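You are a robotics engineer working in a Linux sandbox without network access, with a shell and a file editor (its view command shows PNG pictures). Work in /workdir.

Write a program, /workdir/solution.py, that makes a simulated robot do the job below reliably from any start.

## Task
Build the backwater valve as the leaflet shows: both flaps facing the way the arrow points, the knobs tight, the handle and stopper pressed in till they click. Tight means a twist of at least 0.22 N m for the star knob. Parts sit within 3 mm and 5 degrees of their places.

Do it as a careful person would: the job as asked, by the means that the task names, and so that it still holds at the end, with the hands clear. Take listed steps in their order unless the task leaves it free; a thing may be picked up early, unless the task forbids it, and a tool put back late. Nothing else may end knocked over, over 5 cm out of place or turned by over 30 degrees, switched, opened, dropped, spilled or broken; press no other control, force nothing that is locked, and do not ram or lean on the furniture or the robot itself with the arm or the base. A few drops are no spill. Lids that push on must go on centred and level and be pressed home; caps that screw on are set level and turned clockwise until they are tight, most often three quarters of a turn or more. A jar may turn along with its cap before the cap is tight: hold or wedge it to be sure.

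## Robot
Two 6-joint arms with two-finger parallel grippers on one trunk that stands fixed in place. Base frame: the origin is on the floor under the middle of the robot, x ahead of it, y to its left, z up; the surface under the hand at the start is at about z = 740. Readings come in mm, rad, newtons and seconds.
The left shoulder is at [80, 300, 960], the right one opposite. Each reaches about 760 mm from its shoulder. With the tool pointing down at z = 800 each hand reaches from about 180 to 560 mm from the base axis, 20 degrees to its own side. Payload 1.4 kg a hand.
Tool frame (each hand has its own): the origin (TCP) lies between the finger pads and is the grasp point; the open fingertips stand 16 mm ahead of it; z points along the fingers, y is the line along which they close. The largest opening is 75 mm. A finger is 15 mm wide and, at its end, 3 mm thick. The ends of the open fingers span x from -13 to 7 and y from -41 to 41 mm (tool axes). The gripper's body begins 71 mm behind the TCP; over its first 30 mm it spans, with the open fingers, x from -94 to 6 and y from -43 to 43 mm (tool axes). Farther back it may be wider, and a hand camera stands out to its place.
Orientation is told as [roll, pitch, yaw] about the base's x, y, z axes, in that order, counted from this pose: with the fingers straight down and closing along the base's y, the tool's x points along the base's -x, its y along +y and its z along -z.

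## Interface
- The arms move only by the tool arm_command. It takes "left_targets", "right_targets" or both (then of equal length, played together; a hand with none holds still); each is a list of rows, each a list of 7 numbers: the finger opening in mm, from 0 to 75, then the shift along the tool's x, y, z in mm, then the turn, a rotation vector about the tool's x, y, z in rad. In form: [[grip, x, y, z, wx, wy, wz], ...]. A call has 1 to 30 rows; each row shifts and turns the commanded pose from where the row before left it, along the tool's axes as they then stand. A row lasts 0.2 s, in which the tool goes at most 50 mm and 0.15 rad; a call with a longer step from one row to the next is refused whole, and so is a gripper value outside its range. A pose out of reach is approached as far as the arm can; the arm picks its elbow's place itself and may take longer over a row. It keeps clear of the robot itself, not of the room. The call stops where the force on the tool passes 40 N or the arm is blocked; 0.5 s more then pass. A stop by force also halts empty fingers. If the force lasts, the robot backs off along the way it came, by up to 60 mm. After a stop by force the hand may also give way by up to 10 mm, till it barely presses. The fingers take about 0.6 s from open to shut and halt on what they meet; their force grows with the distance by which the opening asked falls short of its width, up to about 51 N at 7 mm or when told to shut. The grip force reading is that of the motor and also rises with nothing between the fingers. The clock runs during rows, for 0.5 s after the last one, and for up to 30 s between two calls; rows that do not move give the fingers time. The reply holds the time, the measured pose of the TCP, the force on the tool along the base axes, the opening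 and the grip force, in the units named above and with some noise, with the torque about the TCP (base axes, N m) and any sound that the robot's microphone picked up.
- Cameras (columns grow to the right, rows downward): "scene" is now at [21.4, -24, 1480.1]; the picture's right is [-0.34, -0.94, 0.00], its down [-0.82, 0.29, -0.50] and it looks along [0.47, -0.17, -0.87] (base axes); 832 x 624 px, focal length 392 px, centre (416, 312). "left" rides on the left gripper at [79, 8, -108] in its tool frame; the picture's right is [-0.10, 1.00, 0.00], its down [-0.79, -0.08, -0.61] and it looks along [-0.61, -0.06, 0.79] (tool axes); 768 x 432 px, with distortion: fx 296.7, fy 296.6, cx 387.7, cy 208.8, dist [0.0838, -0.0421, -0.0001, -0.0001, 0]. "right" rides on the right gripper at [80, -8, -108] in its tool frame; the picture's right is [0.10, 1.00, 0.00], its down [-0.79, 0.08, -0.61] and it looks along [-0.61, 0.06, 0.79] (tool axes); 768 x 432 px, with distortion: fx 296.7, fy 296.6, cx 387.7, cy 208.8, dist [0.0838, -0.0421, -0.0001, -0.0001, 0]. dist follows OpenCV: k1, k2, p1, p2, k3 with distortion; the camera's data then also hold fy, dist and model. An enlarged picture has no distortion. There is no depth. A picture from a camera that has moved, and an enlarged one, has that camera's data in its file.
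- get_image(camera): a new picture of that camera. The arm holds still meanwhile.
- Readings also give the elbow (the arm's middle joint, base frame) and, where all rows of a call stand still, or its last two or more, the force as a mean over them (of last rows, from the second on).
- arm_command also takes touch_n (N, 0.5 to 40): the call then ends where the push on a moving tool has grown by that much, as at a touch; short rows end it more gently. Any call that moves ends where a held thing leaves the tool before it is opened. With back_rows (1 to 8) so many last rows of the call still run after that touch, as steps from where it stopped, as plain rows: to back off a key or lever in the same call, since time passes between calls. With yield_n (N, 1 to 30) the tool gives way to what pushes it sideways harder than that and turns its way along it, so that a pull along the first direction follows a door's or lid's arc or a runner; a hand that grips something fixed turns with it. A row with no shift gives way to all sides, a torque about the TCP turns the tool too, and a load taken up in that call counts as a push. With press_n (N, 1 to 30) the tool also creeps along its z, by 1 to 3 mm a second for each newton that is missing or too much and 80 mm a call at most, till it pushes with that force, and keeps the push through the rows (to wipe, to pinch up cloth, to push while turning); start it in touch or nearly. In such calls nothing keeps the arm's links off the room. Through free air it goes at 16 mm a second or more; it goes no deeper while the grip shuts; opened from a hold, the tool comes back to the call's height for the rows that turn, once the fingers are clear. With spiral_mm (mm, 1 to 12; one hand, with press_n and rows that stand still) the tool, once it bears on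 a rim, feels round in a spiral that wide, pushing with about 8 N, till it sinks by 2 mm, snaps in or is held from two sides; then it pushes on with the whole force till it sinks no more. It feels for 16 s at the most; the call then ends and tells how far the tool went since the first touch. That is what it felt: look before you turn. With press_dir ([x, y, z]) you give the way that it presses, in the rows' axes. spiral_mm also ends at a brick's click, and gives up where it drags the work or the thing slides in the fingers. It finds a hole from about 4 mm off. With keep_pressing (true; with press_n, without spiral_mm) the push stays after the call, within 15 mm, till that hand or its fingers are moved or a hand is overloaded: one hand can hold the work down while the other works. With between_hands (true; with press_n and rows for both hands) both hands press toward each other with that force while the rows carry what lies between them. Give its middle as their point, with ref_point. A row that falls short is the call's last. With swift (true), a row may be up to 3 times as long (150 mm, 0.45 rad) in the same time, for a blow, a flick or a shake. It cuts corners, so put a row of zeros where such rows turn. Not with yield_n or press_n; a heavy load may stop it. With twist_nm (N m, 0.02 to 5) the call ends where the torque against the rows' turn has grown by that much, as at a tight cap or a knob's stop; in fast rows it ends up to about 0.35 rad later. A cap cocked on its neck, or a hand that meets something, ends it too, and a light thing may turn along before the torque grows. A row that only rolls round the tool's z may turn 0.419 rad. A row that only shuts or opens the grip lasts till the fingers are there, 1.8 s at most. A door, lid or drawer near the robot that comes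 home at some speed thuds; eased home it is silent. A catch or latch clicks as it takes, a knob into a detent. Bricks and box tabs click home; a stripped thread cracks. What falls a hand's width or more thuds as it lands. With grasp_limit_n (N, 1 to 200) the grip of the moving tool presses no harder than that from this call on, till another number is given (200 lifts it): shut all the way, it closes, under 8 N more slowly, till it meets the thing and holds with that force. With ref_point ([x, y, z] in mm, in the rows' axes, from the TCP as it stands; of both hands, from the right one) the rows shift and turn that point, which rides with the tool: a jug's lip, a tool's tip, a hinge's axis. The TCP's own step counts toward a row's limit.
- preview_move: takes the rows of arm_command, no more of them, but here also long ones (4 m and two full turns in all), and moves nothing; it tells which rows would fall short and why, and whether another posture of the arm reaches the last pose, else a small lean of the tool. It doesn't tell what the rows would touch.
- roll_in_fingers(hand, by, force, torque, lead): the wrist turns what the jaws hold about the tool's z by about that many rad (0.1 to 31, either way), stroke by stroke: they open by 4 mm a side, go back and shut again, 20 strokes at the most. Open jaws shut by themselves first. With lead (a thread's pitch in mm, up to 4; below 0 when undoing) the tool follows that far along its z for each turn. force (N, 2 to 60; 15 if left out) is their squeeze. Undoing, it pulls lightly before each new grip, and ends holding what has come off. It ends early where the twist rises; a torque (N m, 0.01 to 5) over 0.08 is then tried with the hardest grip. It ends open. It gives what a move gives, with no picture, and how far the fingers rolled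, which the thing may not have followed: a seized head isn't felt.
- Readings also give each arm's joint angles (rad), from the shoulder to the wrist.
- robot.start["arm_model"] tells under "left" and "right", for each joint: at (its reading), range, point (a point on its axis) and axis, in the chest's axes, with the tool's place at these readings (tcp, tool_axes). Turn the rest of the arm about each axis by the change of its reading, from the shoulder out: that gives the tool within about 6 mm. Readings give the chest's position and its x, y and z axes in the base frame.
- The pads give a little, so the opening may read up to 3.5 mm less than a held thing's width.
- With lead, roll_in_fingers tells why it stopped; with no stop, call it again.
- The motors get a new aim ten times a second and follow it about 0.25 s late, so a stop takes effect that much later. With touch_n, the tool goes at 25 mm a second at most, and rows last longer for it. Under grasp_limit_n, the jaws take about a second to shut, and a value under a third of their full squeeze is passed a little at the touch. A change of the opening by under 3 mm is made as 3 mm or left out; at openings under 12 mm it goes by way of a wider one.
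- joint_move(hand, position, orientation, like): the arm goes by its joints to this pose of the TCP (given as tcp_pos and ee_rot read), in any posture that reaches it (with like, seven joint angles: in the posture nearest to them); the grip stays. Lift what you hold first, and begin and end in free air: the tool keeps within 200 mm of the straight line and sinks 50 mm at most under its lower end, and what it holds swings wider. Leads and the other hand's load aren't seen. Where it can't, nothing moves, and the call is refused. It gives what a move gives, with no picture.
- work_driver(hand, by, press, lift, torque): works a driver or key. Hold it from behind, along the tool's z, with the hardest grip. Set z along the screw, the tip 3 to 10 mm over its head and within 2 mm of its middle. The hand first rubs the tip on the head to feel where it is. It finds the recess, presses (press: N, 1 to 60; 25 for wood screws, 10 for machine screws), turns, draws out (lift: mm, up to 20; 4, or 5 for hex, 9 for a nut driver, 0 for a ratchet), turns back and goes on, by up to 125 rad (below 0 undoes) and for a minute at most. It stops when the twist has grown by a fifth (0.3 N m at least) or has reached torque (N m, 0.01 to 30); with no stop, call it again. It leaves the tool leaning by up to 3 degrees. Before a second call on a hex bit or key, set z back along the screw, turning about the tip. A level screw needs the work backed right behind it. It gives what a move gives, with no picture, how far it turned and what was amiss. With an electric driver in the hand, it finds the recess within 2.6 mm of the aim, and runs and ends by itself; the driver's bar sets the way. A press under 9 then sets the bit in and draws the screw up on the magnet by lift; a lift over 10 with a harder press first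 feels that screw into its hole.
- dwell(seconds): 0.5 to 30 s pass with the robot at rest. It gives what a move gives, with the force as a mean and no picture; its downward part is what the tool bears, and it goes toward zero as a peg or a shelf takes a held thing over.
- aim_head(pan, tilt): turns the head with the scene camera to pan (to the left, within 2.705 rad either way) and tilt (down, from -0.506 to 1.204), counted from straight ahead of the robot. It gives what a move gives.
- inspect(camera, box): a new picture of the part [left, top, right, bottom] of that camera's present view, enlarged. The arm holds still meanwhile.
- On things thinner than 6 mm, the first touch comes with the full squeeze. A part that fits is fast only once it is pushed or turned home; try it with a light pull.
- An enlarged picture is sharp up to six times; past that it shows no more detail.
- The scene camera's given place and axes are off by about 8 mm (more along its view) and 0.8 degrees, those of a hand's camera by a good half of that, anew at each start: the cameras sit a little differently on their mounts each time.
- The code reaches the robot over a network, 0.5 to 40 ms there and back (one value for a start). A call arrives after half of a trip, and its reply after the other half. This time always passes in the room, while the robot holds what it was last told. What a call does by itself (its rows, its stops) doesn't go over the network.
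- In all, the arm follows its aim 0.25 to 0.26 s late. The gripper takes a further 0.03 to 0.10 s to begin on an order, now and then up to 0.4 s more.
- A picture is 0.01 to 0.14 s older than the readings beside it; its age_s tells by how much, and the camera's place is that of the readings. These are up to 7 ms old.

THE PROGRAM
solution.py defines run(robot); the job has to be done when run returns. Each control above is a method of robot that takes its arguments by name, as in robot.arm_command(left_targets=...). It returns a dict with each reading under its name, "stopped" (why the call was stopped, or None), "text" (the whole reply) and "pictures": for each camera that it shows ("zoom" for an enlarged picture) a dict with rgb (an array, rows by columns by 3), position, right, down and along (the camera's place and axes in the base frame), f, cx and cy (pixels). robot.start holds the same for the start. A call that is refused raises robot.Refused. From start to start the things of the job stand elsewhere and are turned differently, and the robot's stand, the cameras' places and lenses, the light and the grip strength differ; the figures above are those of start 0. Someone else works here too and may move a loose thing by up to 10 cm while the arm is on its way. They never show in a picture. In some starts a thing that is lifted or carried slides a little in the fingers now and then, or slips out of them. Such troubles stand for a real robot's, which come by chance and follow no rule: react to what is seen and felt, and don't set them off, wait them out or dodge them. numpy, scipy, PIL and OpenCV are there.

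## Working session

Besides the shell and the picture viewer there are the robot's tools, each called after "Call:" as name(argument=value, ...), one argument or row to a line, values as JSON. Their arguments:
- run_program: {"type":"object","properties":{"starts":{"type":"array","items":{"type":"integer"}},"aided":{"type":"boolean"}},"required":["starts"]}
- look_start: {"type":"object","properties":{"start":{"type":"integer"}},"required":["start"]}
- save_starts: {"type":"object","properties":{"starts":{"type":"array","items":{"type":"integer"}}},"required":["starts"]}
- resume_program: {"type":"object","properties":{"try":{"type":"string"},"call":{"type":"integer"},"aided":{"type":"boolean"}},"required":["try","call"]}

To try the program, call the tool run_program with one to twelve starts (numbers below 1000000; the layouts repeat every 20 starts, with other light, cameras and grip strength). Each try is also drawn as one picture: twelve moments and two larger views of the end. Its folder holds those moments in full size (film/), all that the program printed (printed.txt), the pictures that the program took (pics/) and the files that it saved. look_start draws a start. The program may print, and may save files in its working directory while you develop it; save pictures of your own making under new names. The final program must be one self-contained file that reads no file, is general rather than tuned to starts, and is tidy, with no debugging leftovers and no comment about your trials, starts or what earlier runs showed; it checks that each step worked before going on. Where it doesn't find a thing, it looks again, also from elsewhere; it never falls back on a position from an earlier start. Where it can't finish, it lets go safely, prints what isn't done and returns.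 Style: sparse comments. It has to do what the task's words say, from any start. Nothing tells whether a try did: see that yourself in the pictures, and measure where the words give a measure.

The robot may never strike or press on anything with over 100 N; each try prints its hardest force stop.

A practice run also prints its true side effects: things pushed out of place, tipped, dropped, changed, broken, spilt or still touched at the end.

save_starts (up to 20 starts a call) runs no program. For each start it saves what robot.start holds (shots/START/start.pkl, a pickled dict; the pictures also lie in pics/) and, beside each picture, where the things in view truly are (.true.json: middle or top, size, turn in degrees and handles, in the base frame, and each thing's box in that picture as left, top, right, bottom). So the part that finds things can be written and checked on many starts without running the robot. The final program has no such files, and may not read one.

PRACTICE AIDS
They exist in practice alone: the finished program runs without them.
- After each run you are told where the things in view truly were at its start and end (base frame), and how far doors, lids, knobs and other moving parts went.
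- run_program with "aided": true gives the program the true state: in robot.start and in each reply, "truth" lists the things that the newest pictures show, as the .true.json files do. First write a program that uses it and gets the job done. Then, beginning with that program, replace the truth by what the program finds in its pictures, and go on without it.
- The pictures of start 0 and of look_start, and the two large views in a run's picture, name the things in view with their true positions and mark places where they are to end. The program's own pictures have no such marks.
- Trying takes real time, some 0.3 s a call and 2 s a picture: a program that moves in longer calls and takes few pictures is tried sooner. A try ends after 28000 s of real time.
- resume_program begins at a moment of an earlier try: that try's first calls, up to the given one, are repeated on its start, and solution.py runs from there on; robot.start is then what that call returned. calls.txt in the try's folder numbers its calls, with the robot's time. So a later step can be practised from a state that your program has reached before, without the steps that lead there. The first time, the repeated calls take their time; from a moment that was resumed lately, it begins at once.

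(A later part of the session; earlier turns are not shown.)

```bash
cd /workdir; cat src/job.py
```

```text
# ---------------------------------------------------------------- the job

HOLES = np.array([(x, y, 0) for x, y in STUDS])
SHAFT, GATE_FOOT = np.array([(0, 0, 0), (0, 0, 12.0)]), np.array([(0, -62, 0), (0, 62, 0), (0, 0, 40.0)])
LID_LEVEL, KNOB_LEVEL, THREAD_START, PITCH = 3.0, 11.0, 18.0, 1.25
SQUARE = rad(3.3)
SNUG, TIGHT = 0.25, 0.36
STROKES = ((0.0, FIFTH), (0.7, FIFTH / 2))
PUSHES = (4, 10, 16, 22, 28, 34, 42)


def strokes(P, turn):
    return [P @ pose(R=rz(-a)) for a in (0, turn / 2, turn)]


class Job(Hands):
    def __init__(self, robot):
        super().__init__(robot)
        self.done, self.clicked = [], set()

    def at(self, x, y, z, turn=0.0):
        return self.body.T @ pose((x, y, z), rz(turn))

    def loose(self):
        return [name for name in SORTS if name in self.things and name not in self.done and not self.holder(self.things[name])]

    def near(self, thing, seat, high):
        """Whether a thing that no hand holds is at its seat, or up to so far over it."""
        off = thing.T[:3, 3] - seat[:3, 3]
        return not self.holder(thing) and math.hypot(*off[:2]) < 3.5 and -4 < off[2] < high and tilt_of(thing.T) < 0.15

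    def valve_views(self, points):
        """Close views of these points on the valve: from the head, then from the hands."""
        yield self.head.look(points, 25)
        for arm in sorted(self.arms, key=lambda arm: math.dist(arm.kin.base, points[0])):
            for q in [] if arm.held else self.near_views(arm, points.mean(0), 200, 0.6, self.obstacles(arm), 55, 2)[:1]:
                arm.travel(q, 50)
                view = arm.look(np.r_[points, self.at(0, 0, 0)[None, :3, 3]], 70)
                self.set_by_valve(arm, view, points.mean(0))
                arm.retire()
                yield view

    def examine(self, name, seat, play):
        """Looks for a part on or near its seat, and tells whether it sits right; play is how it may shift and turn there."""
        sort, (shift, turn) = SORTS[name], play
        corners, thing = np.concatenate(sort.shape.corners), self.things.pop(name, None) or Thing(name, sort.shape, seat)
        for view in self.valve_views(apply(seat, corners)):
            fit = find_edges(sort.shape, seat, [view], (shift, shift, 6, 0.02, 0.02, turn), keep=5, spacing=3)
            if fit.support > 0.42 and coloured(sort, fit.T, view, 0.4):
                thing.T, self.things[name] = fit.T, thing
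                right = pose(seat[:3, 3], rz(yaw_of(fit.T if turn > 0.1 else seat)))
                off = thing.corners() - apply(right, corners)
                level = -5 < off[:, 2].min() and off[:, 2].max() < 2.6
                if level and np.linalg.norm(off[:, :2], axis=1).max() < 3 and gap(fit.T, right)[1] < SQUARE:
                    thing.T = fit_edges(sort.shape, fit.T, [view], (shift, shift, 0.1, 0.001, 0.001, turn), 3, prior=right, spacing=3).T
                    return True
        return False

    def look_on_lid(self, name):
        rise, sort = FLANGE + KNOB_LEVEL - TABLE, SORTS[name]
        sort = sort._replace(level=TABLE + rise + 5, rests=[(shifted(T, rise * UP), period) for T, period in sort.rests])
        for view in self.valve_views(self.things["lid"].corners()):
            for fit in self.guesses(sort, view):
                over_lid = (np.abs(apply(inv(self.body.T), fit.centre)[:2]) < (112, 92)).all()
                if over_lid and fit.support > sort.support and coloured(sort, fit.T, view, 0.5):
                    self.things[name] = Thing(name, sort.shape, fit.T)
                    return

    def locate(self, name, seat=None, play=None):
        """Brings what is known of the bench up to date, and returns the part."""
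        self.park()
        self.forget_views()
        self.scan(self.head, [other for other in self.loose() if self.things[other].T[2, 3] < TABLE + 80])
        self.search(NEEDED)
        if name not in self.things and play:
            self.examine(name, seat, play)
        if name not in self.things and "lid" in self.done:
            self.look_on_lid(name)
        if name not in self.things:
            raise Trouble(f"the {name} was not found")
        return self.things[name]

    def check(self, name, seat, play):
        if not self.examine(name, seat, play):
            raise Trouble(f"the {name} does not sit in its place")

    def model_valve(self):
        self.valve = Shape()
        for thing in map(self.things.get, self.built):
            self.valve.add(thing.shape, inv(self.body.T) @ thing.T)

    # ---- parts that no hand can get at

    def within_reach(self, thing, shift=0.0, most=3.5):
        """Whether the thing, shifted so, can be taken when the lid is on."""
        trial = Thing(thing.name, thing.shape, shifted(thing.T, shift))
        planner = Planner(self, trial, [])
        planner.obstacles = self.obstacles(without=[thing]) + [(LID, self.at(0, 0, LID_LEVEL))]
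        return planner.first_cost() < most

    def free_along(self, points, way, obstacles, room):
        moved = np.concatenate([points + share * way for share in np.linspace(0, 1, int(np.linalg.norm(way) / 15) + 2)])
        return all(shape.clearance(apply(inv(T), moved), within=room + 1) > room for shape, T in obstacles)

    def pushes(self, thing):
        """Straight shifts over the free bench that bring the thing well within reach, the shortest first."""
        found, obstacles = [], self.obstacles(without=[thing])
        for way in (rz(a)[:, 0] for a in yaw_of(self.body.T) + angles(0, 350, 10)):
            for far in range(40, 300, 20):
                if self.margin(thing.middle() + far * way) < 80 or not self.free_along(thing.corners(), (far + 30) * way, obstacles, 15):
                    break
                if self.within_reach(thing, far * way, 1.0) and self.within_reach(thing, (far + 40) * way, 1.0):
                    found.append((far + 20) * way)
                    break
        return sorted(found, key=np.linalg.norm)[:4]

    def sweeps(self, thing, gasket):
        """Goals that take the gasket, upright, down behind the thing, along and up again; past the fifth, poses only ask for room."""
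        obstacles, foot = self.obstacles(without=[thing, gasket]), thing.middle() * (1, 1, 0) + (TABLE + 6) * UP
        for push in self.pushes(thing):
            way, lift = unit(push), 50 * UP
            for slant, rise, aside in itertools.product(angles(-35, 35, 5), angles(60, 110, 10), range(-50, 51, 10)):
                edge = pose(foot - 55 * way, rz(math.atan2(way[1], way[0]) + slant) @ ry(-rise)) @ pose((110, aside, 0))
                points, end, back = apply(edge, GASKET.cloud), push + 30 * way, push + 10 * way
                legs = [(points, end, obstacles), (points, lift, obstacles + [(thing.shape, thing.T)]), (points + back, lift, obstacles)]
                if all(self.free_along(*leg, 7) for leg in legs):
                    for P in (edge @ pose(R=rx(flip)) @ pose(-1.5 * UP) for flip in (0, math.pi)):
                        shifts = [lift, 0, end, back, back + lift, *(np.linspace(0 * end, end, 9) - 5 * UP)]
                        yield 2 * (slant / rad(20)) ** 4 + (aside / 70) ** 2, [shifted(P, shift) for shift in shifts]

    def fetch(self, name):
        """Pushes a part to where a hand can take it, with the gasket, which has the length for that."""
        thing, gasket = self.things[name], self.locate("gasket")
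        goals = list(self.sweeps(thing, gasket))
        if not goals:
            raise Trouble(f"no way found to get at the {name}")
        arm, poses = self.bring(gasket, goals)
        self.other(arm).retire()
        arm.travel(poses[0] @ inv(arm.grasp))
        view = arm.look()
        self.regard(arm, view)
        self.set_by_valve(arm, view, apply(arm.place(), TIPS))
        self.things.pop(name, None)
        for P in poses[:5]:
            if arm.glide(P @ inv(arm.grasp), 35):
                raise Trouble(f"the {arm.name} arm was stopped behind the {name}")
        self.regard(arm)
        self.locate(name)

    def fetch_all(self):
        for _ in range(3):
            far = [name for name in self.loose() if name in (*KNOBS, "handle", "stopper") and not self.within_reach(self.things[name])]
            try:
                for name in far:
                    self.fetch(name)
            except Trouble as why:
                print(why)
                self.recover()
                self.locate("gasket")

    # ---- parts that are set in

    def set_in(self, name, seat, goals, lead, short, play):
        thing = self.locate(name, seat, play)
        if not self.near(thing, seat, 2.5):
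            arm, poses = self.put(thing, goals, lead, short)
            seat = shifted(poses[-1], (seat[2, 3] - poses[-1][2, 3]) * UP)
            self.unhand(arm)
            self.leave(arm)
        self.check(name, seat, play)

    def fit_gate(self, name, x):
        goals = [((end - FLOOR) / 40, [self.at(x, 0, z) for z in (22, 8, end)]) for end in np.arange(FLOOR, -85, 10.5)]
        self.set_in(name, self.at(x, 0, FLOOR), goals, GATE_FOOT, 25, (0.7, 0.01))

    def fit_cover(self, name, level, release, turns):
        if name == "gasket":
            self.fetch_all()
        goals = [(0, [self.at(0, 0, z, a) for z in (42, STUD_TOP + 5, release)]) for a in turns]
        self.set_in(name, self.at(0, 0, level), goals, HOLES, 4, (1.5, 0.01))
        self.built.append(name)
        self.model_valve()

    # ---- knobs

    def hold_in_place(self, thing, goals):
        """Grips a part on the valve so that the hand can take it through a goal's poses; returns the arm and those."""
        for _ in range(3):
            (_, arm, grip), (_, poses) = Planner(self, thing, goals).solve(direct=True)
            if self.grab(thing, arm, grip):
                return arm, poses
        raise Trouble(f"no hold on the {thing.name}")

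    def start_thread(self, arm, first, axis):
        """Turns the held knob a little under a light push, and pulls lightly to feel that the thread has it; returns the turn."""
        arm.send([arm.aim_for(turned(first, rz(-a), axis), -RUB * UP, axis) for a in np.linspace(0, 0.4, 6)], twist_nm=SNUG)
        turn = -rotvec(arm.place() @ inv(first))[2]
        T = turned(first, rz(-turn), axis)
        arm.glide(shifted(T, 9 * UP), 30)
        if (arm.place() - T)[2, 3] > 5.8:
            raise Trouble(f"the {arm.held.name} has not caught the thread")
        arm.glide(T, 30)
        arm.held = None
        return turn

    def screw(self, arm, stud, stroke):
        """Turns the held knob down stroke by stroke until it is tight, and opens the hand."""
        knob, width, across = arm.held, arm.hold.width, inv(arm.grasp)[:3, 1]
        height = min(knob.T[2, 3] - FLANGE, THREAD_START)
        first = self.at(*stud, height, yaw_of(inv(self.body.T) @ knob.T)) @ inv(arm.grasp)
        askew = (math.atan2(across[1], across[0]) + 0.1) % (FIFTH / 2) - 0.1
        axis, sunk, firm = self.at(*stud, height)[:3, 3], 0.0, 0
        done = self.start_thread(arm, first, axis)

        def arc(start, end, step):
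            T = shifted(first, -min(sunk, height - KNOB_LEVEL) * UP)
            return [arm.aim_for(turned(T, rz(-a), axis)) for a in np.linspace(start, end, int(abs(end - start) / step) + 2)[1:]]

        for _ in range(round(20 * math.pi / stroke)):
            aims = arc(done, stroke, 0.05 if firm else 0.14)
            stop = arm.send(aims + aims[-1:], twist_nm=TIGHT if firm else SNUG)
            reached = -rotvec(arm.place() @ inv(first))[2]
            sunk += PITCH * (reached - done) / (2 * math.pi)
            knob.T = self.at(*stud, max(height - sunk, KNOB_LEVEL), yaw_of(inv(self.body.T) @ arm.place() @ arm.grasp))
            if stop and "torque" not in stop:
                raise Trouble(f"the {arm.name} arm was stopped at the {knob.name}: {stop}")
            if stop and firm:
                return arm.fingers(width + kind_of(KNOB).spare)
            done, firm = (reached, 2) if stop else (askew, max(firm - 1, 0))
            back = [] if stop else arc(stroke, done, 0.14)
            aims = [arm.aim] * 2 + back + (back[-1:] or [arm.aim]) * 3
            arm.send(aims, [width + kind_of(KNOB).spare] * (len(aims) - 2) + [0, 0])
            if not stop:
                arm.grasp, askew = inv(arm.place()) @ knob.T, 0.0
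            if abs(arm.opening - width) > 4:
                del self.things[knob.name]
                raise Trouble(f"the {knob.name} is no longer on its stud")
        raise Trouble(f"the {knob.name} does not get tight")

    def fit_knob(self, name, stud):
        seat, play = self.at(*stud, KNOB_LEVEL), (1.5, 0.3)
        knob = self.locate(name, shifted(seat, 4 * UP), play)
        if self.near(knob, seat, 9):
            arm, poses = self.hold_in_place(knob, [(cost, strokes(knob.T, stroke)) for cost, stroke in STROKES])
        else:
            goals = [(cost, [self.at(*stud, z, a) for z in (40, STUD_TOP + 4, THREAD_START)] + strokes(self.at(*stud, KNOB_LEVEL, a), stroke))
                     for a in angles(0, 348, 12) for cost, stroke in STROKES]
            arm, poses = self.put(knob, goals, SHAFT, 6)
            self.work_in(arm, poses[2], RUB)
        self.screw(arm, stud, gap(poses[-3], poses[-1])[1])
        self.leave(arm)
        self.check(name, pose(seat[:3, 3], knob.T[:3, :3]), play)

    # ---- parts that click in

    def heard_click(self):
        return any(sound in self.heard for sound in ("click", "snap"))

    def pressing_pose(self, thing, top):
        """An arm and a pose for pressing on a point with shut fingers, with little load on the soft wrist."""
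        options, obstacles = [], self.obstacles(without=[thing])
        for arm, yaw, lean in itertools.product(self.arms, angles(0, 345, 15), angles(-5, 55, 5)):
            R = tool_axes(yaw, lean)
            tip = min((vec(x, 0, 15.5) for x in (-4, 4)), key=lambda tip: R[2] @ tip)
            T = pose(top - R @ tip, R)
            (q, margin), above = arm.joints_for(T), arm.joints_for(shifted(T, 45 * UP))[1]
            if min(margin, above) > 0.08:
                options.append((np.linalg.norm(arm.kin.levers(q, tip)[3:, 2]) / 60 + strain(margin), arm, T))
        for _, arm, T in sorted(options, key=lambda option: option[0]):
            if arm.room_at(shifted(T, -3 * UP), obstacles, 0) > 5:
                return arm, T
        raise Trouble(f"no way found to press on the {thing.name}")

    def press(self, thing, seat):
        """Pushes the part down with shut fingers, harder each time, until it clicks."""
        top = apply(seat, thing.shape.bounds[1] * UP)
        arm, T = self.pressing_pose(thing, top)
        high = max((thing.T - seat)[2, 3], 5) + 6
        self.other(arm).retire()
        arm.fingers(0)
        arm.travel(shifted(T, max(high + 12, 45) * UP))
        self.set_by_valve(arm, arm.look(thing.corners(), 90), top)
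        arm.glide(shifted(T, high * UP), 40)
        arm.settle(shifted(T, high * UP), 1.0)
        arm.glide(T, 20, touch_n=12)
        for force in PUSHES:
            aim = arm.aim_for(T, -force * UP, top)
            if self.heard_click() or arm.send([blend(arm.aim, aim, share) for share in (0.25, 0.5, 0.75, 1, 1)]):
                break
        arm.glide(T, 60)
        arm.glide(shifted(T, 45 * UP), 60)
        arm.retire()

    def fit_plug(self, name, x, depth, turns, play):
        boss = self.things["lid"].T @ pose((x, 0, BOSS_TOP))
        seat = shifted(boss, -depth * UP)
        thing, self.heard = self.locate(name, seat, play), ""
        if not self.near(thing, seat, depth - 3):
            self.clicked.discard(name)
            goals = [(0, [boss @ pose((0, 0, z), rz(a)) for z in (20, 4, 2 - depth)]) for a in turns]
            arm, _ = self.put(thing, goals, SHAFT, 0.4 * depth)
            self.unhand(arm)
            self.draw_back(arm)
        elif len(turns) == 2 and abs(wrap(yaw_of(thing.T) - yaw_of(seat), math.pi)) > 0.7 * SQUARE:
            right = turned(thing.T, rz(wrap(yaw_of(seat) - yaw_of(thing.T), math.pi)), thing.T[:3, 3])
            arm, _ = self.hold_in_place(thing, [(0, [thing.T, right])])
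            self.regard(arm)
            arm.glide(turned(arm.place(), rz(yaw_of(right) - yaw_of(thing.T)), thing.T[:3, 3]), 30)
            self.unhand(arm)
            self.draw_back(arm)
        if not self.heard_click() and not (name in self.clicked and self.near(thing, seat, 2.5)):
            self.press(thing, seat)
        if self.heard_click():
            self.clicked.add(name)
        self.park()
        self.check(name, seat, play)
        if name not in self.clicked:
            raise Trouble(f"the {name} did not click")

    # ---- the whole

    def steps(self):
        yield from ((name, self.fit_gate, x) for name, x in zip(GATES, SLOTS))
        yield "gasket", self.fit_cover, 0.0, 8.5, (0, math.pi)
        yield "lid", self.fit_cover, LID_LEVEL, LID_LEVEL, (0,)
        yield from ((name, self.fit_knob, stud) for name, stud in zip(KNOBS, STUDS))
        yield "handle", self.fit_plug, LOCK, 31.0, (0, math.pi), (1.5, 0.05)
        yield "stopper", self.fit_plug, TEST, 11.5, angles(0, 345, 15), (1.5, 0.3)

    def recover(self):
        for arm in sorted(self.arms, key=lambda arm: bool(arm.held)) * 2:
            with contextlib.suppress(Trouble):
                self.clear_off(arm)

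    def persist(self, step, *arguments, tries=6):
        for left in reversed(range(tries)):
            try:
                return step(*arguments)
            except Trouble as why:
                if not left:
                    raise
                print(f"{why}; trying again")
                self.recover()

    def number_knobs(self):
        """The knob farthest behind the body goes on first, while no other is in the arm's way."""
        for name, knob in zip(KNOBS, sorted(map(self.things.get, KNOBS), key=lambda knob: -(inv(self.body.T) @ knob.T)[1, 3])):
            knob.name, self.things[name] = name, knob

    def build(self):
        self.persist(self.survey, tries=2)
        self.number_knobs()
        for name, step, *arguments in self.steps():
            if name not in self.done:
                self.persist(step, name, *arguments)
                self.done.append(name)

    def give_up(self):
        """Puts back what a hand holds, or failing that sets it down, and parks the arms."""
        self.recover()
        for thing in [arm.held for arm in self.arms if arm.held]:
            with contextlib.suppress(Trouble):
                self.lay(self.bring(thing, [(0, [shifted(thing.home, kind_of(thing.shape).lift * UP), thing.home])])[0], thing.home)
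        for arm in self.arms:
            if arm.held:
                with contextlib.suppress(Trouble):
                    self.set_down(arm)
        self.recover()


def run(robot):
    job = Job(robot)
    try:
        job.build()
        print("The valve is built.")
    except Trouble as why:
        print(f"Stopped: {why}. Not done: {', '.join(name for name, *_ in job.steps() if name not in job.done)}.")
        job.give_up()
```

```bash
cd /workdir; cat src/arm.py
```

```text
# ---------------------------------------------------------------- arms and cameras

HANDS = ("left", "right")
STAND = Shape().box(-300, 158, -430, 430, 0, 925, False).box(-120, 90, -90, 90, 900, 1560, False)
SHELF = Shape().box(-60, 153, -403, 403, 890, 915, False)
# Expected sizes of an arm's errors: joint offsets, sag, play, and where it stands from the work.
ERROR_SIZES = np.r_[[0.03] * 5, 0.06, 1e-6, 0.001, 0.002, 0.004, 0.006, 0.006, 1e-6, 0.004, 0.004, 0.004, 0.004, 0.015,
                    15, 15, 1.5, 0.003, 0.003, 0.015]
SHARPEST = 4.0  # pixels per mm worth having
LEVERS = vec(600, 600, 450, 300, 230, 170)
SPRINGS = vec(250, 250, 250, 15, 15, 15) * 1000  # N mm per rad
BACK_OFF = 60.0


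class Trouble(Exception):
    """A step that did not work."""


class Thing:
    def __init__(self, name, shape, T):
        self.name, self.shape, self.T = name, shape, T
        self.view, self.home, self.missed = None, None, []

    def corners(self):
        return apply(self.T, np.concatenate(self.shape.corners))

    def middle(self):
        return apply(self.T, sum(self.shape.bounds) / 2)


class Camera:
    def __init__(self, cell, name):
        self.cell, self.name = cell, name
        self.wide = cell.robot.start["pictures"][name]

    def sight(self, T=None):
        """An empty view from where the camera is, or from T."""
        view = copy.copy(self.blank)
        view.T, view.blocks = self.pose() if T is None else T, self.cell.blocks(self.name)
        return view

    def blank(self):
        return View(self.wide)

    def look(self, points=None, margin=0.0):
        """A new picture: the whole, or the part that holds the points and a margin (mm) round them."""
        box = None if points is None else self.box(np.atleast_2d(points), margin)
        if box is None:
            picture = self.cell.call("get_image", camera=self.name)["pictures"][self.name]
        else:
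            picture = self.cell.call("inspect", camera=self.name, box=box)["pictures"]["zoom"]
        view = View(picture, self.pose())
        view.blocks = self.cell.blocks(self.name)
        return view

    def box(self, points, margin):
        view = self.sight()
        depth = apply(inv(view.T), points)[:, 2:]
        if depth.min() < 30:
            return None
        uv, pad = view.project(points), margin * view.f / depth
        low, high = np.clip((uv - pad).min(0), 0, view.size), np.clip((uv + pad).max(0), 0, view.size)
        share = max(((high - low) / view.size).max(), 1 / 6, view.f / depth.mean() / SHARPEST)
        if share > 0.85:
            return None
        size = np.round(view.size * share)
        corner = np.round(np.clip((low + high - size) / 2, 0, view.size - size))
        return [int(v) for v in (*corner, *(corner + size))]


class Head(Camera):
    def __init__(self, cell):
        super().__init__(cell, "scene")
        self.given, self.fix = camera_pose(self.wide), np.eye(4)
        self.home = self.angles = tuple(cell.robot.start["head pan, tilt"])

    def pose(self):
        return self.given @ self.fix

    def turn(self, pan, tilt):
        if (pan, tilt) != self.angles:
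            self.cell.call("aim_head", pan=float(pan), tilt=float(tilt))
            self.angles = (pan, tilt)
            self.given = camera_pose(self.cell.call("get_image", camera="scene")["pictures"]["scene"])


class Arm(Camera):
    """Poses are true ones, unless they are called read or aim: those are as the motors tell them."""

    def __init__(self, cell, hand):
        super().__init__(cell, hand)
        self.kin = Kinematics(cell.robot.start, hand)
        self.take(cell.robot.start)
        self.aim, self.grip = self.read, OPEN
        self.errors, self.sightings = np.zeros(len(ERROR_SIZES)), []
        self.mount = self.mount_prior = inv(self.read) @ camera_pose(self.wide)
        self.mount_sizes = vec(4, 4, 4, 0.007, 0.007, 0.007)
        self.held, self.hold, self.grasp, self.taken, self.local = None, None, np.eye(4), np.eye(4), np.eye(4)
        self.sure, self.askew = None, False
        self.rest = self.folded(1.2)

    def folded(self, outward, forward=0.0):
        """A posture that keeps the hand high over all that may stand on the bench."""
        return vec(-outward * self.kin.sign, forward - 0.3, 1.7 - forward, 1.2, 0, 0)

    def take(self, reply):
        h = self.name
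        if h + "_tcp_pos" in reply:
            self.read = pose(reply[h + "_tcp_pos"], Rotation.from_euler("xyz", reply[h + "_ee_rot"]).as_matrix() @ DOWN_POSE)
            self.q = self.kin.solve(self.read)[0]
            self.opening = float(reply[h + "_opening"])
            self.force, self.torque = vec(*reply[h + "_contact_force"]), vec(*reply[h + "_ft_torque"])

    # ---- what the joints' errors do

    def bend(self, q, e):
        load = self.kin.load(q)
        return e[:6] + e[6:12] * load + e[12:18] * np.tanh(load / 0.1)

    def footing(self, e):
        """Where the arm stands, with the correction that holds near its present posture."""
        return self.local @ twisted(np.eye(4), e[18:24], self.kin.base)

    def place(self, q=None, errors=None):
        q, e = self.q if q is None else q, self.errors if errors is None else errors
        return self.footing(e) @ self.kin.forward(q + self.bend(q, e))

    def pose(self):
        return self.place() @ self.mount

    def joints_for(self, T):
        """The motors' angles for a tool pose, and their margin from the limits."""
        true, margin = self.kin.solve(inv(self.footing(self.errors)) @ T)
        if margin < -0.4:
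            return true, margin
        q = true - self.bend(true - self.errors[:6], self.errors)
        return q, min(self.kin.margin(q), margin + 0.05 if true[2] > FORE_BEND else margin)

    def margins(self, T):
        """The same margin, roughly, for many poses."""
        q, margin = self.kin.solve(inv(self.footing(self.errors)) @ T)
        motors = self.kin.margin(q - self.bend(vec(0, 0.7, 1.1, 0.6, 0, 0), self.errors))
        return np.where(q[..., 2] > FORE_BEND, np.minimum(motors, margin + 0.05), margin)

    def aim_for(self, T, force=None, at=None):
        """With a force: the aim at which the springy joints push so at a point, while the tool is held at T."""
        q = self.joints_for(T)[0]
        if force is not None:
            q = q + self.kin.levers(q, apply(inv(T), at)) @ force / SPRINGS
        return self.kin.forward(np.clip(q, self.kin.low + 0.005, self.kin.high - 0.005))

    def learn(self, T, fit):
        """Takes in how a thing known to be at T was seen from here; the fit turns about the tool."""
        slop = np.diag(vec(0.7, 0.7, 0.7, 0.002, 0.002, 0.002) ** 2)
        weight = np.linalg.cholesky(np.linalg.inv(2 * fit.spread() + slop)).T
        self.sightings.append((self.q, T @ inv(fit.T) @ self.pose(), weight))
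        sizes = np.r_[ERROR_SIZES, self.mount_sizes]

        def misfit(x):
            out, mount = [x / sizes], twisted(self.mount_prior, x[-6:], TIPS)
            for q, camera, weight in self.sightings:
                tool = self.place(q, x)
                r = weight @ twist_between(camera, tool @ mount, tool[:3, 3])
                out.append(r / (1 + r @ r / 25) ** 0.25)
            return np.concatenate(out)

        x, steps = np.r_[self.errors, twist_between(self.mount_prior, self.mount, TIPS)], np.diag(sizes / 100)
        for _ in range(3):
            r = misfit(x)
            x = x - steps @ np.linalg.lstsq(np.array([misfit(x + d) - r for d in steps]).T, r, rcond=None)[0]
        self.errors, self.mount = x[:-6], twisted(self.mount_prior, x[-6:], TIPS)

    # ---- room

    def shape(self, opening=None, camera=True):
        opening = self.opening if opening is None else opening
        return hand_shape(self.name if camera else None, 2 * round(opening / 2))

    def links(self, q):
        """The shoulder, the elbow, the forearm's two ends, the wrist, and the motor that stands out there."""
        q = q + self.errors[:6]
        shoulder, elbow, pitch, wrist = self.kin.chain(q)[0] + self.errors[18:21]
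        inward = [(rz(q[0]) @ ry(q[1:k].sum()))[:, 0] for k in (3, 4)]
        return np.array([shoulder, elbow, elbow - 60 * inward[0], pitch, wrist, wrist - 58 * inward[1]])

    def bodies(self, q=None, opening=None):
        q = self.q if q is None else q
        return [(self.shape(opening), self.place(q)), (link_shape(self.links(q)), np.eye(4))]

    def blocks(self, q):
        hand, links = self.bodies(q)
        return {self.name: (*hand, 2.5 if self.sightings else 12.0), self.name + " arm": (*links, 5.0)}

    def room(self, q, obstacles, opening=None, load=None):
        """How far the arm, its hand and a load (points in tool axes) stay from the obstacles and the table."""
        hand, balls = self.shape(opening).cloud, link_balls(self.links(q))
        points = np.r_[apply(self.place(q), hand if load is None else np.r_[hand, load]), balls[:, :3]]
        radius = np.r_[np.zeros(len(points) - len(balls)), balls[:, 3]]
        return min([(points[:, 2] - radius).min() - TABLE] +
                   [shape.clearance(apply(inv(T), points), radius) for shape, T in obstacles])

    def room_at(self, T, obstacles, opening=None, load=None):
        q, margin = self.joints_for(T)
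        return self.room(q, obstacles, opening, load) if margin > -0.015 else -100.0

    def way_out(self, T, obstacles, opening=None):
        """The direction in which the open hand is best drawn back from this pose, and the room it has there."""
        ways = [unit(up * UP - T[:3, 2]) for up in (1, 0, 9)]
        ways += [unit(way + 0.45 * rz(a)[:, 0]) for way in ways[::2] for a in np.arange(8) * math.pi / 4]
        best = (ways[0], -math.inf)
        for way in ways:
            room = math.inf
            for by, more in ((BACK_OFF, -4), (30, 0), (12, 1), (21, 0), (5, 2), (42, 0)):
                room = min(room, self.room_at(shifted(T, by * way), obstacles, opening) + more) if room > best[1] else room
            best = max(best, (way, room), key=lambda option: option[1])
            if best[1] > 4.5:
                break
        return best

    def route(self, goal, want, slope):
        """Corners of a path in joint angles whose room grows by slope from both ends to want."""
        obstacles, rng = self.cell.obstacles(self), self.cell.rng
        load = apply(self.grasp, self.held.shape.cloud) if self.held else None
        ends = [(q, self.room(q, obstacles, None, load) - 1.5) for q in (self.q, goal)]

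        def length(a, b):
            return np.linalg.norm((b - a) * LEVERS, axis=-1)

        def advance(a, b):
            """How far, as a share, the way from a to b is free."""
            done, good, total = 0.0, 0.0, length(a, b) + 1e-6
            while good < 1:
                q = a + (b - a) * min(1.0, done / total)
                spare = self.room(q, obstacles, None, load) - min(want, *(r + slope * length(q, e) for e, r in ends))
                if spare < 0:
                    break
                good, done = min(1.0, done / total), done + spare + 10
            return good

        def shortened(path):
            for _ in range(25 * (len(path) > 2)):
                i, j = sorted(rng.choice(len(path) - 1, 2, replace=False))
                a, b = (path[k] + (path[k + 1] - path[k]) * rng.choice([s, rng.random()]) for k, s in ((i, 0), (j, 1)))
                new = path[:i + 1] + [a, b] + path[j + 1:]
                new = [q for q, after in zip(new, new[1:]) if length(q, after) > 1e-6] + [goal]
                if sum(map(length, new, new[1:])) + 60 * len(new) < sum(map(length, path, path[1:])) + 60 * len(path) and advance(a, b) == 1:
                    path = new
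                if len(path) < 3:
                    break
            return path

        if advance(self.q, goal) == 1:
            return [self.q, goal]
        trees = ([[self.q]], [[goal]])
        for k in range(800):
            tree, other = trees[k % 2], trees[1 - k % 2]
            branch = tree[int(rng.random() ** 0.7 * len(tree))]
            step = (rng.normal(size=6) + vec(0, -0.6, 0, 0, 0, 0)) * rng.uniform(0.08, 0.4)
            step = np.clip(branch[-1] + step, self.kin.low + 0.06, self.kin.high - 0.06) - branch[-1]
            share = advance(branch[-1], branch[-1] + step)
            if share > 0.3:
                tree.append(branch + [branch[-1] + step * share])
                meet = min(other, key=lambda b: length(b[-1], tree[-1][-1]))
                if advance(tree[-1][-1], meet[-1]) == 1:
                    path = tree[-1] + meet[::-1]
                    return shortened(path[::-1] if k % 2 else path)

    # ---- moving

    def send(self, aims, grips=None, **options):
        """Returns why the move was cut short, if it was."""
        rows, last = [], self.aim
        for aim, grip in zip(aims, grips or [self.grip] * len(aims)):
            d, a = gap(last, aim)
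            n = int(max(d / 48, a / 0.147)) + 1
            rows, last = rows + [(grip, blend(last, aim, k / n)) for k in range(1, n + 1)], aim
        for batch in batches(rows, 30):
            grips, part = zip(*batch)
            steps = [inv(a) @ b for a, b in zip((self.aim, *part), part)]
            targets = [[float(v) for v in (grip, *D[:3, 3], *rotvec(D))] for grip, D in zip(grips, steps)]
            reply = self.cell.call("arm_command", **{self.name + "_targets": targets}, **options)
            self.aim = self.read if reply["stopped"] or "out of reach" in reply["text"] else part[-1]
            if reply["stopped"]:
                return reply["stopped"]

    def travel(self, goal, want=25.0):
        """To a tool pose or to joint angles, round what is in the way."""
        self.local, self.sure = np.eye(4), None
        if goal.ndim == 2:
            goal, margin = self.joints_for(goal)
            if margin < -0.03:
                raise Trouble(f"out of the {self.name} arm's reach")
        path = self.route(goal, want, 0.2) or self.route(goal, want / 2, 0.05)
        if not path:
            raise Trouble(f"no clear way for the {self.name} arm")
        self.aim, aims = self.read, []
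        stride, swing = (28, 0.085) if self.held else (44, 0.13)
        for a, b in zip(path, path[1:]):
            n = 1
            while True:
                poses = [self.kin.forward(a + (b - a) * s * s * (3 - 2 * s)) for s in np.linspace(0, 1, n + 1)]
                over = max(max(d / stride, t / swing) for d, t in map(gap, poses, poses[1:]))
                if over <= 1:
                    break
                n = max(n + 1, int(n * over))
            aims += poses[1:]
        stop = self.send(aims + aims[-1:])
        if stop:
            raise Trouble(f"the {self.name} arm was stopped on its way: {stop}")

    def glide(self, T, speed=80.0, **options):
        """In a straight line, at this speed (mm/s)."""
        start, goal = self.aim, self.aim_for(T)
        (d, a), way = gap(start, goal), goal[:3, 3] - start[:3, 3]
        n = math.ceil(max(d / (0.2 * speed), a / min(0.12, 0.0012 * speed), 0.5))
        stop = self.send([blend(start, goal, k / n) for k in range(1, n + 1)] + [goal], **options)
        if stop and "on the row's line" in stop:
            self.aim = blend(start, goal, np.clip((self.read - start)[:3, 3] @ way / (d * d + 1e-6), 0, 1))
        return stop

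    def settle(self, T, within, points=(TIPS, (0, 0, -30)), tries=4, most=25.0):
        """Takes out what the soft joints leave of a move, as it shows at these points (tool axes); returns what is left."""
        goal = self.aim_for(T)
        for k in range(tries + 1):
            off = np.linalg.norm((apply(self.read, points) - apply(goal, points)) * (1, 1, 0.5), axis=1).max()
            if off < within or off > most or k == tries or np.linalg.norm(self.force) > 12:
                self.aim = blend(goal, self.read, 0.5)
                return off
            self.aim = blend(goal, self.read, 0.7 if k else 1.0)
            if self.send([goal, goal]):
                return math.inf

    def fingers(self, opening):
        self.grip = float(np.clip(opening, 0, OPEN))
        self.send([self.aim] * 2)

    def retire(self):
        if np.abs(self.q - self.rest).max() > 0.1:
            self.travel(self.rest)


class Cell:
    """The robot and what is known of the things round it."""

    def __init__(self, robot):
        self.robot, self.things, self.heard, self.rng = robot, {}, "", np.random.default_rng(0)
        self.arms = [Arm(self, hand) for hand in HANDS]
        self.head = Head(self)

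    def call(self, tool, **arguments):
        try:
            reply = getattr(self.robot, tool)(**arguments)
        except self.robot.Refused as why:
            raise Trouble(f"the robot refused a call: {why}")
        self.heard += " ".join(line for line in reply["text"].splitlines() if "heard" in line)
        for arm in self.arms:
            arm.take(reply)
        for arm in self.arms:
            if arm.held and arm.opening < arm.hold.width - 4.5:
                lost, arm.held = self.things.pop(arm.held.name), None
                raise Trouble(f"the {lost.name} slipped out of the fingers")
            if arm.held:
                arm.held.T = arm.place() @ arm.grasp
        return reply

    def other(self, arm):
        return self.arms[arm is self.arms[0]]

    def obstacles(self, arm=None, without=()):
        """With an arm: what it has to keep clear of now. Without: what stands on the bench."""
        skip = [*without, *([arm.held] if arm else [a.held for a in self.arms])]
        found = [(STAND, np.eye(4))] + [(t.shape, t.T) for t in self.things.values() if t not in skip]
        return found + (self.other(arm).bodies() if arm else [])

    def blocks(self, camera):
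        found = {"shelf": (SHELF, np.eye(4), 5.0), **{t.name: (t.shape, t.T, 0.5) for t in self.things.values()}}
        for arm in self.arms:
            found.update({arm.name: (arm.shape(camera=False), arm.place(), 1.5)} if arm.name == camera else arm.blocks(arm.q))
        return found
```

```bash
cd /workdir; cat src/sur.py
```

```text
# ---------------------------------------------------------------- finding things

NEEDED = [name for name in SORTS if name not in ("leaflet", "block")]


def padded(view, mm):
    """The view with what stands in its way made larger."""
    view = copy.copy(view)
    view.blocks = {name: (shape, T, grow + mm) for name, (shape, T, grow) in view.blocks.items()}
    return view


def right_way_round(sort, fit, view):
    """The fit, or the same turned end for end, whichever shows the sort's marks better."""
    if sort.marks is None:
        return fit
    axis = UP if tilt_of(fit.T) < 0.1 and sort is GATE_SORT else fit.T[:3, 2]
    fits = [fit_edges(sort.shape, turned(fit.T, rot(a * axis), fit.T[:3, 3]), [view], AT_REST, 5, spacing=3) for a in (0, math.pi)]
    return max(fits, key=lambda f: f.support + fit_edges(sort.marks, f.T, [view], [0.5] * 3 + [0.003] * 3, 3, spacing=3).support)


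def brightness(shape, T, view):
    W = apply(T, shape.cloud)
    u, v = view.project(W[view.sees(W)]).astype(int).T
    return np.median(view.rgb[v, u].max(1)) if len(u) else 64


def coloured(sort, T, view, share):
    return sort.colour == "other" or view.share(sort.shape, T, sort.colour)[1] > share


class Bench(Cell):
    def __init__(self, robot):
        super().__init__(robot)
        self.body = self.top = self.unseen = None

    def missing(self, names=SORTS):
        return [name for name in names if name not in self.things]

    def margin(self, P):
        """How far points lie inside the bench's edge."""
        if self.top is None:
            return np.full(np.shape(P)[:-1], np.inf)
        T, half = self.top
        return (half - np.abs(apply(inv(T), P)[..., :2])).min(-1)

    def guesses(self, sort, view):
        """Fits of the sort to the patches of its colour that nothing known explains, the best first."""
        seen = view.whole(padded(view, 3).floor(sort.level)[1])
        level, size = apply(sort.rests[0][0], sum(sort.shape.bounds) / 2)[2], np.ptp(sort.shape.bounds, axis=0).max() / 2
        fits = []
        for pixels in patches(view.colour(sort.colour) & seen & view.whole(self.margin(view.floor(level)[0]) > 15)):
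            W = view.on_plane(pixels, level)
            centre, extent = (W.min(0) + W.max(0)) / 2, np.ptp(W, axis=0).max() / 2
            if 0.15 < len(pixels) / view.pixels(centre, 1.0) ** 2 / sort.area < 6 and np.linalg.norm(centre[:2]) < 1300:
                radius = min(abs(extent - size) + 0.5 * size + 5, 220)
                fits += sweep(sort.shape, sort.rests, view, seen, centre, radius, 4)[:1 + (sort is GATE_SORT)]
        return sorted((fit for fit in fits if fit.support > 0.3), key=lambda fit: -fit.support)

    def racked(self):
        return [self.things[name] for name in GATES if self.stands(name, 10)]

    def stands(self, name, level):
        return name in self.things and abs(self.things[name].T[2, 3] - TABLE - level) < 5 and tilt_of(self.things[name].T) < 0.1

    def beside(self, sort, view):
        """Steel mirrors the bench and may show no colour of its own, so the rack's other slot is always worth a look."""
        places = [gate.T @ pose((x, 0, 0)) for gate in self.racked() for x in (-70, 70) if sort is GATE_SORT]
        fits = [fit_edges(GATE, T, [view], AT_REST, 5, spacing=3) for T in places]
        return sorted((fit for fit in fits if fit.count > 30), key=lambda fit: -fit.support)

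    def confirm(self, name, sort, camera, guess):
        """Takes a close look at a guess; returns the thing if it is there."""
        thing = Thing(name, sort.shape, guess.T)
        view = camera.look(thing.corners(), 25)
        fits = sweep(sort.shape, sort.rests, view, view.whole(view.floor(TABLE)[1]), thing.middle(), 10)
        fits.append(fit_edges(sort.shape, guess.T, [view], AT_REST, 12, thing.middle(), spacing=3))
        fit = right_way_round(sort, max(fits, key=lambda f: f.support), view)
        thing.T, thing.view, points = fit.T, view if sort is GATE_SORT else None, apply(fit.T, sort.shape.cloud)
        clash = any(t.shape.clearance(apply(inv(t.T), points)) < -3 for t in self.things.values() if t.shape not in (RACK, REST))
        if fit.support > sort.support and fit.count > 40 and view.sees(points).mean() > 0.3 and coloured(sort, fit.T, view, 0.5) and not clash:
            return thing

    def review(self, view, names):
        """Forgets the things that should show in this view and don't."""
        for thing in [self.things[name] for name in names if name in self.things]:
            rest = view.without(thing.name)
            if padded(rest, 3).share(thing.shape, thing.T, "other")[0] > 0.6:
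                fit = find_edges(thing.shape, thing.T, [rest], [4, 4, 1, 0.005, 0.005, 0.04], spacing=3)
                if fit.support < 0.4 or not coloured(SORTS[thing.name], fit.T, rest, 0.45):
                    del self.things[thing.name]

    def scan(self, camera, doubted=()):
        """Looks for whatever is missing with this camera, from where it is."""
        view, barren = camera.look(), []
        self.review(view, doubted)
        new_gate = self.missing(GATES)
        for name in self.missing():
            view.blocks, sort = self.blocks(camera.name), SORTS[name]
            for guess in [] if any(sort is s for s in barren) else self.beside(sort, view) + self.guesses(sort, view)[:3]:
                thing = self.confirm(name, sort, camera, guess)
                if thing:
                    self.things[name] = thing
                    break
            else:
                barren.append(sort)
        if new_gate and all(name in self.things and self.things[name].view for name in GATES):
            self.tell_gates_apart()
        self.add_stands()
        view.blocks = self.blocks(camera.name)
        self.unseen = self.unseen[~padded(view, 12).sees(self.unseen) | ~view.inside(view.project(self.unseen), 20)]
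        for thing in self.things.values():
            self.unseen = self.unseen[thing.shape.distance(apply(inv(thing.T), self.unseen)) > 15]

    def tell_gates_apart(self):
        """Judges each gate again, with the other known to stand in the way; the lighter one is the steel one."""
        gates, found = [self.things[name] for name in GATES], []
        for gate, other in (gates, gates[::-1]):
            view = gate.view.without(*GATES)
            view.blocks[other.name] = (GATE, other.T, 0.5)
            T = right_way_round(GATE_SORT, Fit(gate.T), view).T
            found.append((brightness(GATE, T, view), T, gate.view))
        for gate, (_, T, view) in zip(gates, sorted(found, key=lambda f: -f[0])):
            gate.T, gate.view = T, view

    def add_stands(self):
        """The rack and the gasket's rest are known by what stands in them."""
        gates = self.racked()
        if len(gates) == 2:
            self.things["rack"] = Thing("rack", RACK, pose((*(gates[0].T + gates[1].T)[:2, 3] / 2, TABLE), rz(yaw_of(gates[0].T))))
        if self.stands("gasket", 16):
            self.things["rest"] = Thing("rest", REST, shifted(self.things["gasket"].T, -16 * UP))

    def forget_views(self):
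        T, half = self.top
        cells = apply(T, [(x, y, 12) for x, y in itertools.product(*(np.arange(25 - h, h - 20, 25) for h in half))])
        self.unseen = cells[np.min([np.linalg.norm((cells - arm.kin.base)[:, :2], axis=1) for arm in self.arms], 0) < 780]

    def uncover(self):
        """Swings an arm, high up, out of the head's way to what it has not seen; tells whether that was worth it."""
        def gain(arm, q):
            view = self.head.sight()
            view.blocks.update(arm.blocks(q))
            return padded(view, 12).sees(self.unseen).sum()

        options = [(arm, arm.folded(outward, forward)) for arm in self.arms for outward in (-0.1, 0.4, 0.9, 1.4, 1.9) for forward in (0, 0.7)]
        arm, q = max(options, key=lambda option: gain(*option))
        if gain(arm, q) < 8:
            return False
        arm.travel(q, 50)
        self.scan(self.head)
        return True

    def peer(self):
        """Looks with a hand's camera where no camera has seen the bench yet; tells whether there was such a view."""
        options = []
        for target in self.rng.permutation(self.unseen)[:10]:
            for arm in (arm for arm in self.arms if not arm.held):
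                for q in itertools.islice(self.viewpoints(arm, target, (260, 420), (0.6, 1), self.obstacles(arm), 55, 600), 4):
                    view = arm.sight(arm.place(q) @ arm.mount)
                    view.blocks[arm.name] = (arm.shape(camera=False), arm.place(q), 1.5)
                    near = np.linalg.norm(self.unseen - view.T[:3, 3], axis=1) < 520
                    options.append(((padded(view, 12).sees(self.unseen) & view.inside(view.project(self.unseen), 30) & near).sum(), arm, q))
        gain, arm, q = max(options, key=lambda option: option[0], default=(0, None, None))
        if gain:
            arm.travel(q, 50)
            self.scan(arm)
        return gain > 0

    def search(self, names, by_hand=True):
        for look, tries in ((self.uncover, 3), (self.peer, 8 * by_hand)):
            for _ in range(tries):
                if not self.missing(names) or not look():
                    break
        self.park()

    def park(self):
        for arm in self.arms:
            arm.retire()

    def free_places(self, thing):
        """Poses in which the thing may be laid down on the bench, within reach."""
        (T, half), obstacles, found = self.top, self.obstacles(without=[thing]), []
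        for u in self.rng.uniform(-1, 1, (4000 * (thing.shape not in (GATE, GASKET)), 3)):
            P = pose(apply(T, (*(u[:2] * half), -TABLE)), rz(math.pi * u[2])) @ SORTS[thing.name].rests[0][0]
            if min(math.dist(P[:2, 3], arm.kin.base[:2]) for arm in self.arms) < 620 and len(found) < 500:
                points = apply(P, thing.shape.cloud)
                if self.margin(points).min() > 25 and all(shape.clearance(apply(inv(O), points)) > 18 for shape, O in obstacles):
                    found.append(P)
        if thing.shape is GASKET and "rest" in self.things:
            found += [self.things["rest"].T @ pose(16 * UP, rz(a)) for a in (0, math.pi)]
        return found

    # ---- the first looks

    def stow(self):
        for arm in self.arms:
            T = arm.place()
            tilt = rot(0.3 * np.cross(unit((T[:3, 3] - arm.kin.base) * (1, 1, 0)), UP))
            arm.glide(shifted(turned(T, tilt, T[:3, 3]), 130 * UP), 120)
            arm.travel(arm.folded(-arm.q[0] * arm.kin.sign))
            arm.retire()

    def find_body(self):
        """Finds the bolted body, and corrects the head's camera so that the body is level at its height."""
        pan, tilt = self.head.home
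        for outward, (more_pan, more_tilt) in itertools.product((1.2, 1.9, 0.2), ((0, 0), (0.6, -0.1), (-0.6, -0.1))):
            for arm in self.arms:
                if abs(arm.q[0] - arm.folded(outward)[0]) > 0.1:
                    arm.travel(arm.folded(outward))
            self.head.turn(pan + more_pan, tilt + more_tilt)
            wide = self.head.look()
            for guess in self.guesses(BODY_SORT, wide)[:2]:
                view = self.head.look(apply(guess.T, np.concatenate(BODY.corners)), 25)
                fit = right_way_round(BODY_SORT, find_edges(BODY, guess.T, [view], [8, 8, 10, 0.015, 0.015, 0.03]), view)
                fit = fit_edges(BODY, fit.T, [view], [30, 30, 30, 0.03, 0.03, 0.1], 8, spacing=3)
                if fit.support > BODY_SORT.support and fit.count > 200:
                    level = turned(np.eye(4), rot(np.cross(fit.T[:3, 2], UP)), view.T[:3, 3])
                    level[2, 3] += FLANGE - (level @ fit.T)[2, 3]
                    self.head.fix, wide.T = inv(self.head.given) @ level @ view.T, level @ wide.T
                    body = Thing("body", BODY, pose((level @ fit.T)[:3, 3], rz(yaw_of(level @ fit.T))))
                    self.measure_bench(wide, body)
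                    self.body = self.things["body"] = body
                    return
        raise Trouble("the valve body was not found")

    def measure_bench(self, view, body):
        pieces = [view.on_plane(pixels, TABLE)[:, :2] for pixels in patches(view.colour("wood") & view.whole(view.floor(TABLE)[1]), 7)]
        pieces = [P for P in pieces if len(P) > 300 and np.linalg.norm(P - body.T[:2, 3], axis=1).min() < 520]
        if not pieces:
            raise Trouble("the bench was not made out")
        middle, size, turn = cv2.minAreaRect(np.concatenate(pieces).astype(np.float32))
        self.top = pose((*middle, TABLE), rz(rad(turn))), vec(*size) / 2

    def survey(self):
        if self.body is None:
            self.stow()
            self.find_body()
        self.forget_views()
        self.scan(self.head)
        self.search(SORTS, by_hand=False)
        for arm in self.arms:
            if len(arm.sightings) < 4:
                self.calibrate(arm)
            arm.retire()
        self.search(SORTS)
        if self.missing(NEEDED):
            raise Trouble("not found: " + ", ".join(self.missing(NEEDED)))

    # ---- getting the arms right

    def viewpoints(self, arm, target, distances, slopes, obstacles, room=55.0, tries=4000):
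        """Postures from which the hand's camera looks down on the target, at these distances (mm) and slopes."""
        heading = math.atan2(*(target - arm.kin.base)[1::-1])
        for u in self.rng.uniform(-1, 1, (tries, 6)):
            R = tool_axes(heading + 1.7 * u[0], 0.45 + 0.9 * u[1], u[2])
            ray = unit(arm.mount[:3, :3] @ vec(0.45 * u[3], -0.34 + 0.12 * u[4], 1))
            if slopes[0] < -(R @ ray)[2] < slopes[1]:
                q, margin = arm.joints_for(pose(target - R @ (arm.mount[:3, 3] + ray * np.interp(u[5], (-1, 1), distances)), R))
                if margin > 0.12 and arm.room(q, obstacles) > room:
                    yield q

    def near_views(self, arm, target, nearest, slope, obstacles, room, count):
        """So many viewpoints: from close by, and from farther off if there are too few of those."""
        found = []
        for k in range(3):
            distances = (nearest + 150 * k, nearest + 150 * (k + 1))
            found += itertools.islice(self.viewpoints(arm, target, distances, (slope * 0.75 ** k, 1), obstacles, room), count - len(found))
            if len(found) > count / 2:
                break
        return found

    def body_views(self, arm, count):
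        """Postures, as different as can be, from which the hand's camera sees the body."""
        found = self.near_views(arm, apply(self.body.T, (0, 0, -30)), 265, 0.45, self.obstacles(arm), 55, 80)
        chosen = [min(found, key=lambda q: abs(q[4]) + abs(q[5]))] if found else []
        while len(chosen) < min(count, len(found)):
            chosen.append(max(found, key=lambda q: min(np.linalg.norm((q - c) * vec(1, 1.5, 1.5, 1, 1, 0.6)) for c in chosen)))
        tour = chosen[:1]
        for _ in chosen[1:]:
            tour.append(min((q for q in chosen if not any(q is t for t in tour)), key=lambda q: np.abs(q - tour[-1]).max()))
        return tour

    def sight_body(self, arm, view, doubt):
        """Corrects the arm's errors by how the body shows in its view."""
        view, T = view.without("body"), self.body.T
        loose = doubt * vec(1, 1, 1, 0.004, 0.004, 0.004)
        fit = find_edges(BODY, T, [view], loose, arm.place()[:3, 3], 5)
        if fit.support > 0.4 and fit.count > 100:
            fit = fit_edges(BODY, fit.T, [view], 3 * loose, 5, arm.place()[:3, 3], spacing=4)
            arm.learn(T, fit)

    def sight_fingers(self, arm, view):
        """Corrects the camera's place on the hand by how the open fingers show; tells whether they did."""
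        view = view.without(*view.blocks)
        view.T = arm.mount
        fit = find_edges(finger_outline(), np.eye(4), [view], [4, 4, 4, 0.002, 0.002, 0.002], spacing=3)
        if fit.support > 0.7:
            arm.mount = arm.mount_prior = shifted(arm.mount, TIPS - apply(fit.T, TIPS))
            arm.mount_sizes[:3] = 0.5
        return fit.support > 0.7

    def calibrate(self, arm):
        fingers = False
        for q in self.body_views(arm, 8):
            arm.travel(q, 50)
            fingers = fingers or self.sight_fingers(arm, arm.look(apply(arm.place(), finger_outline().corners[0]), 6))
            known = len(arm.sightings)
            view = arm.look(self.body.corners(), 40 if known < 2 else 10)
            self.sight_body(arm, view, 12 if known < 1 else 7 if known < 3 else 4)
        if len(arm.sightings) < 4:
            raise Trouble(f"the {arm.name} hand's camera does not make out the body")
```

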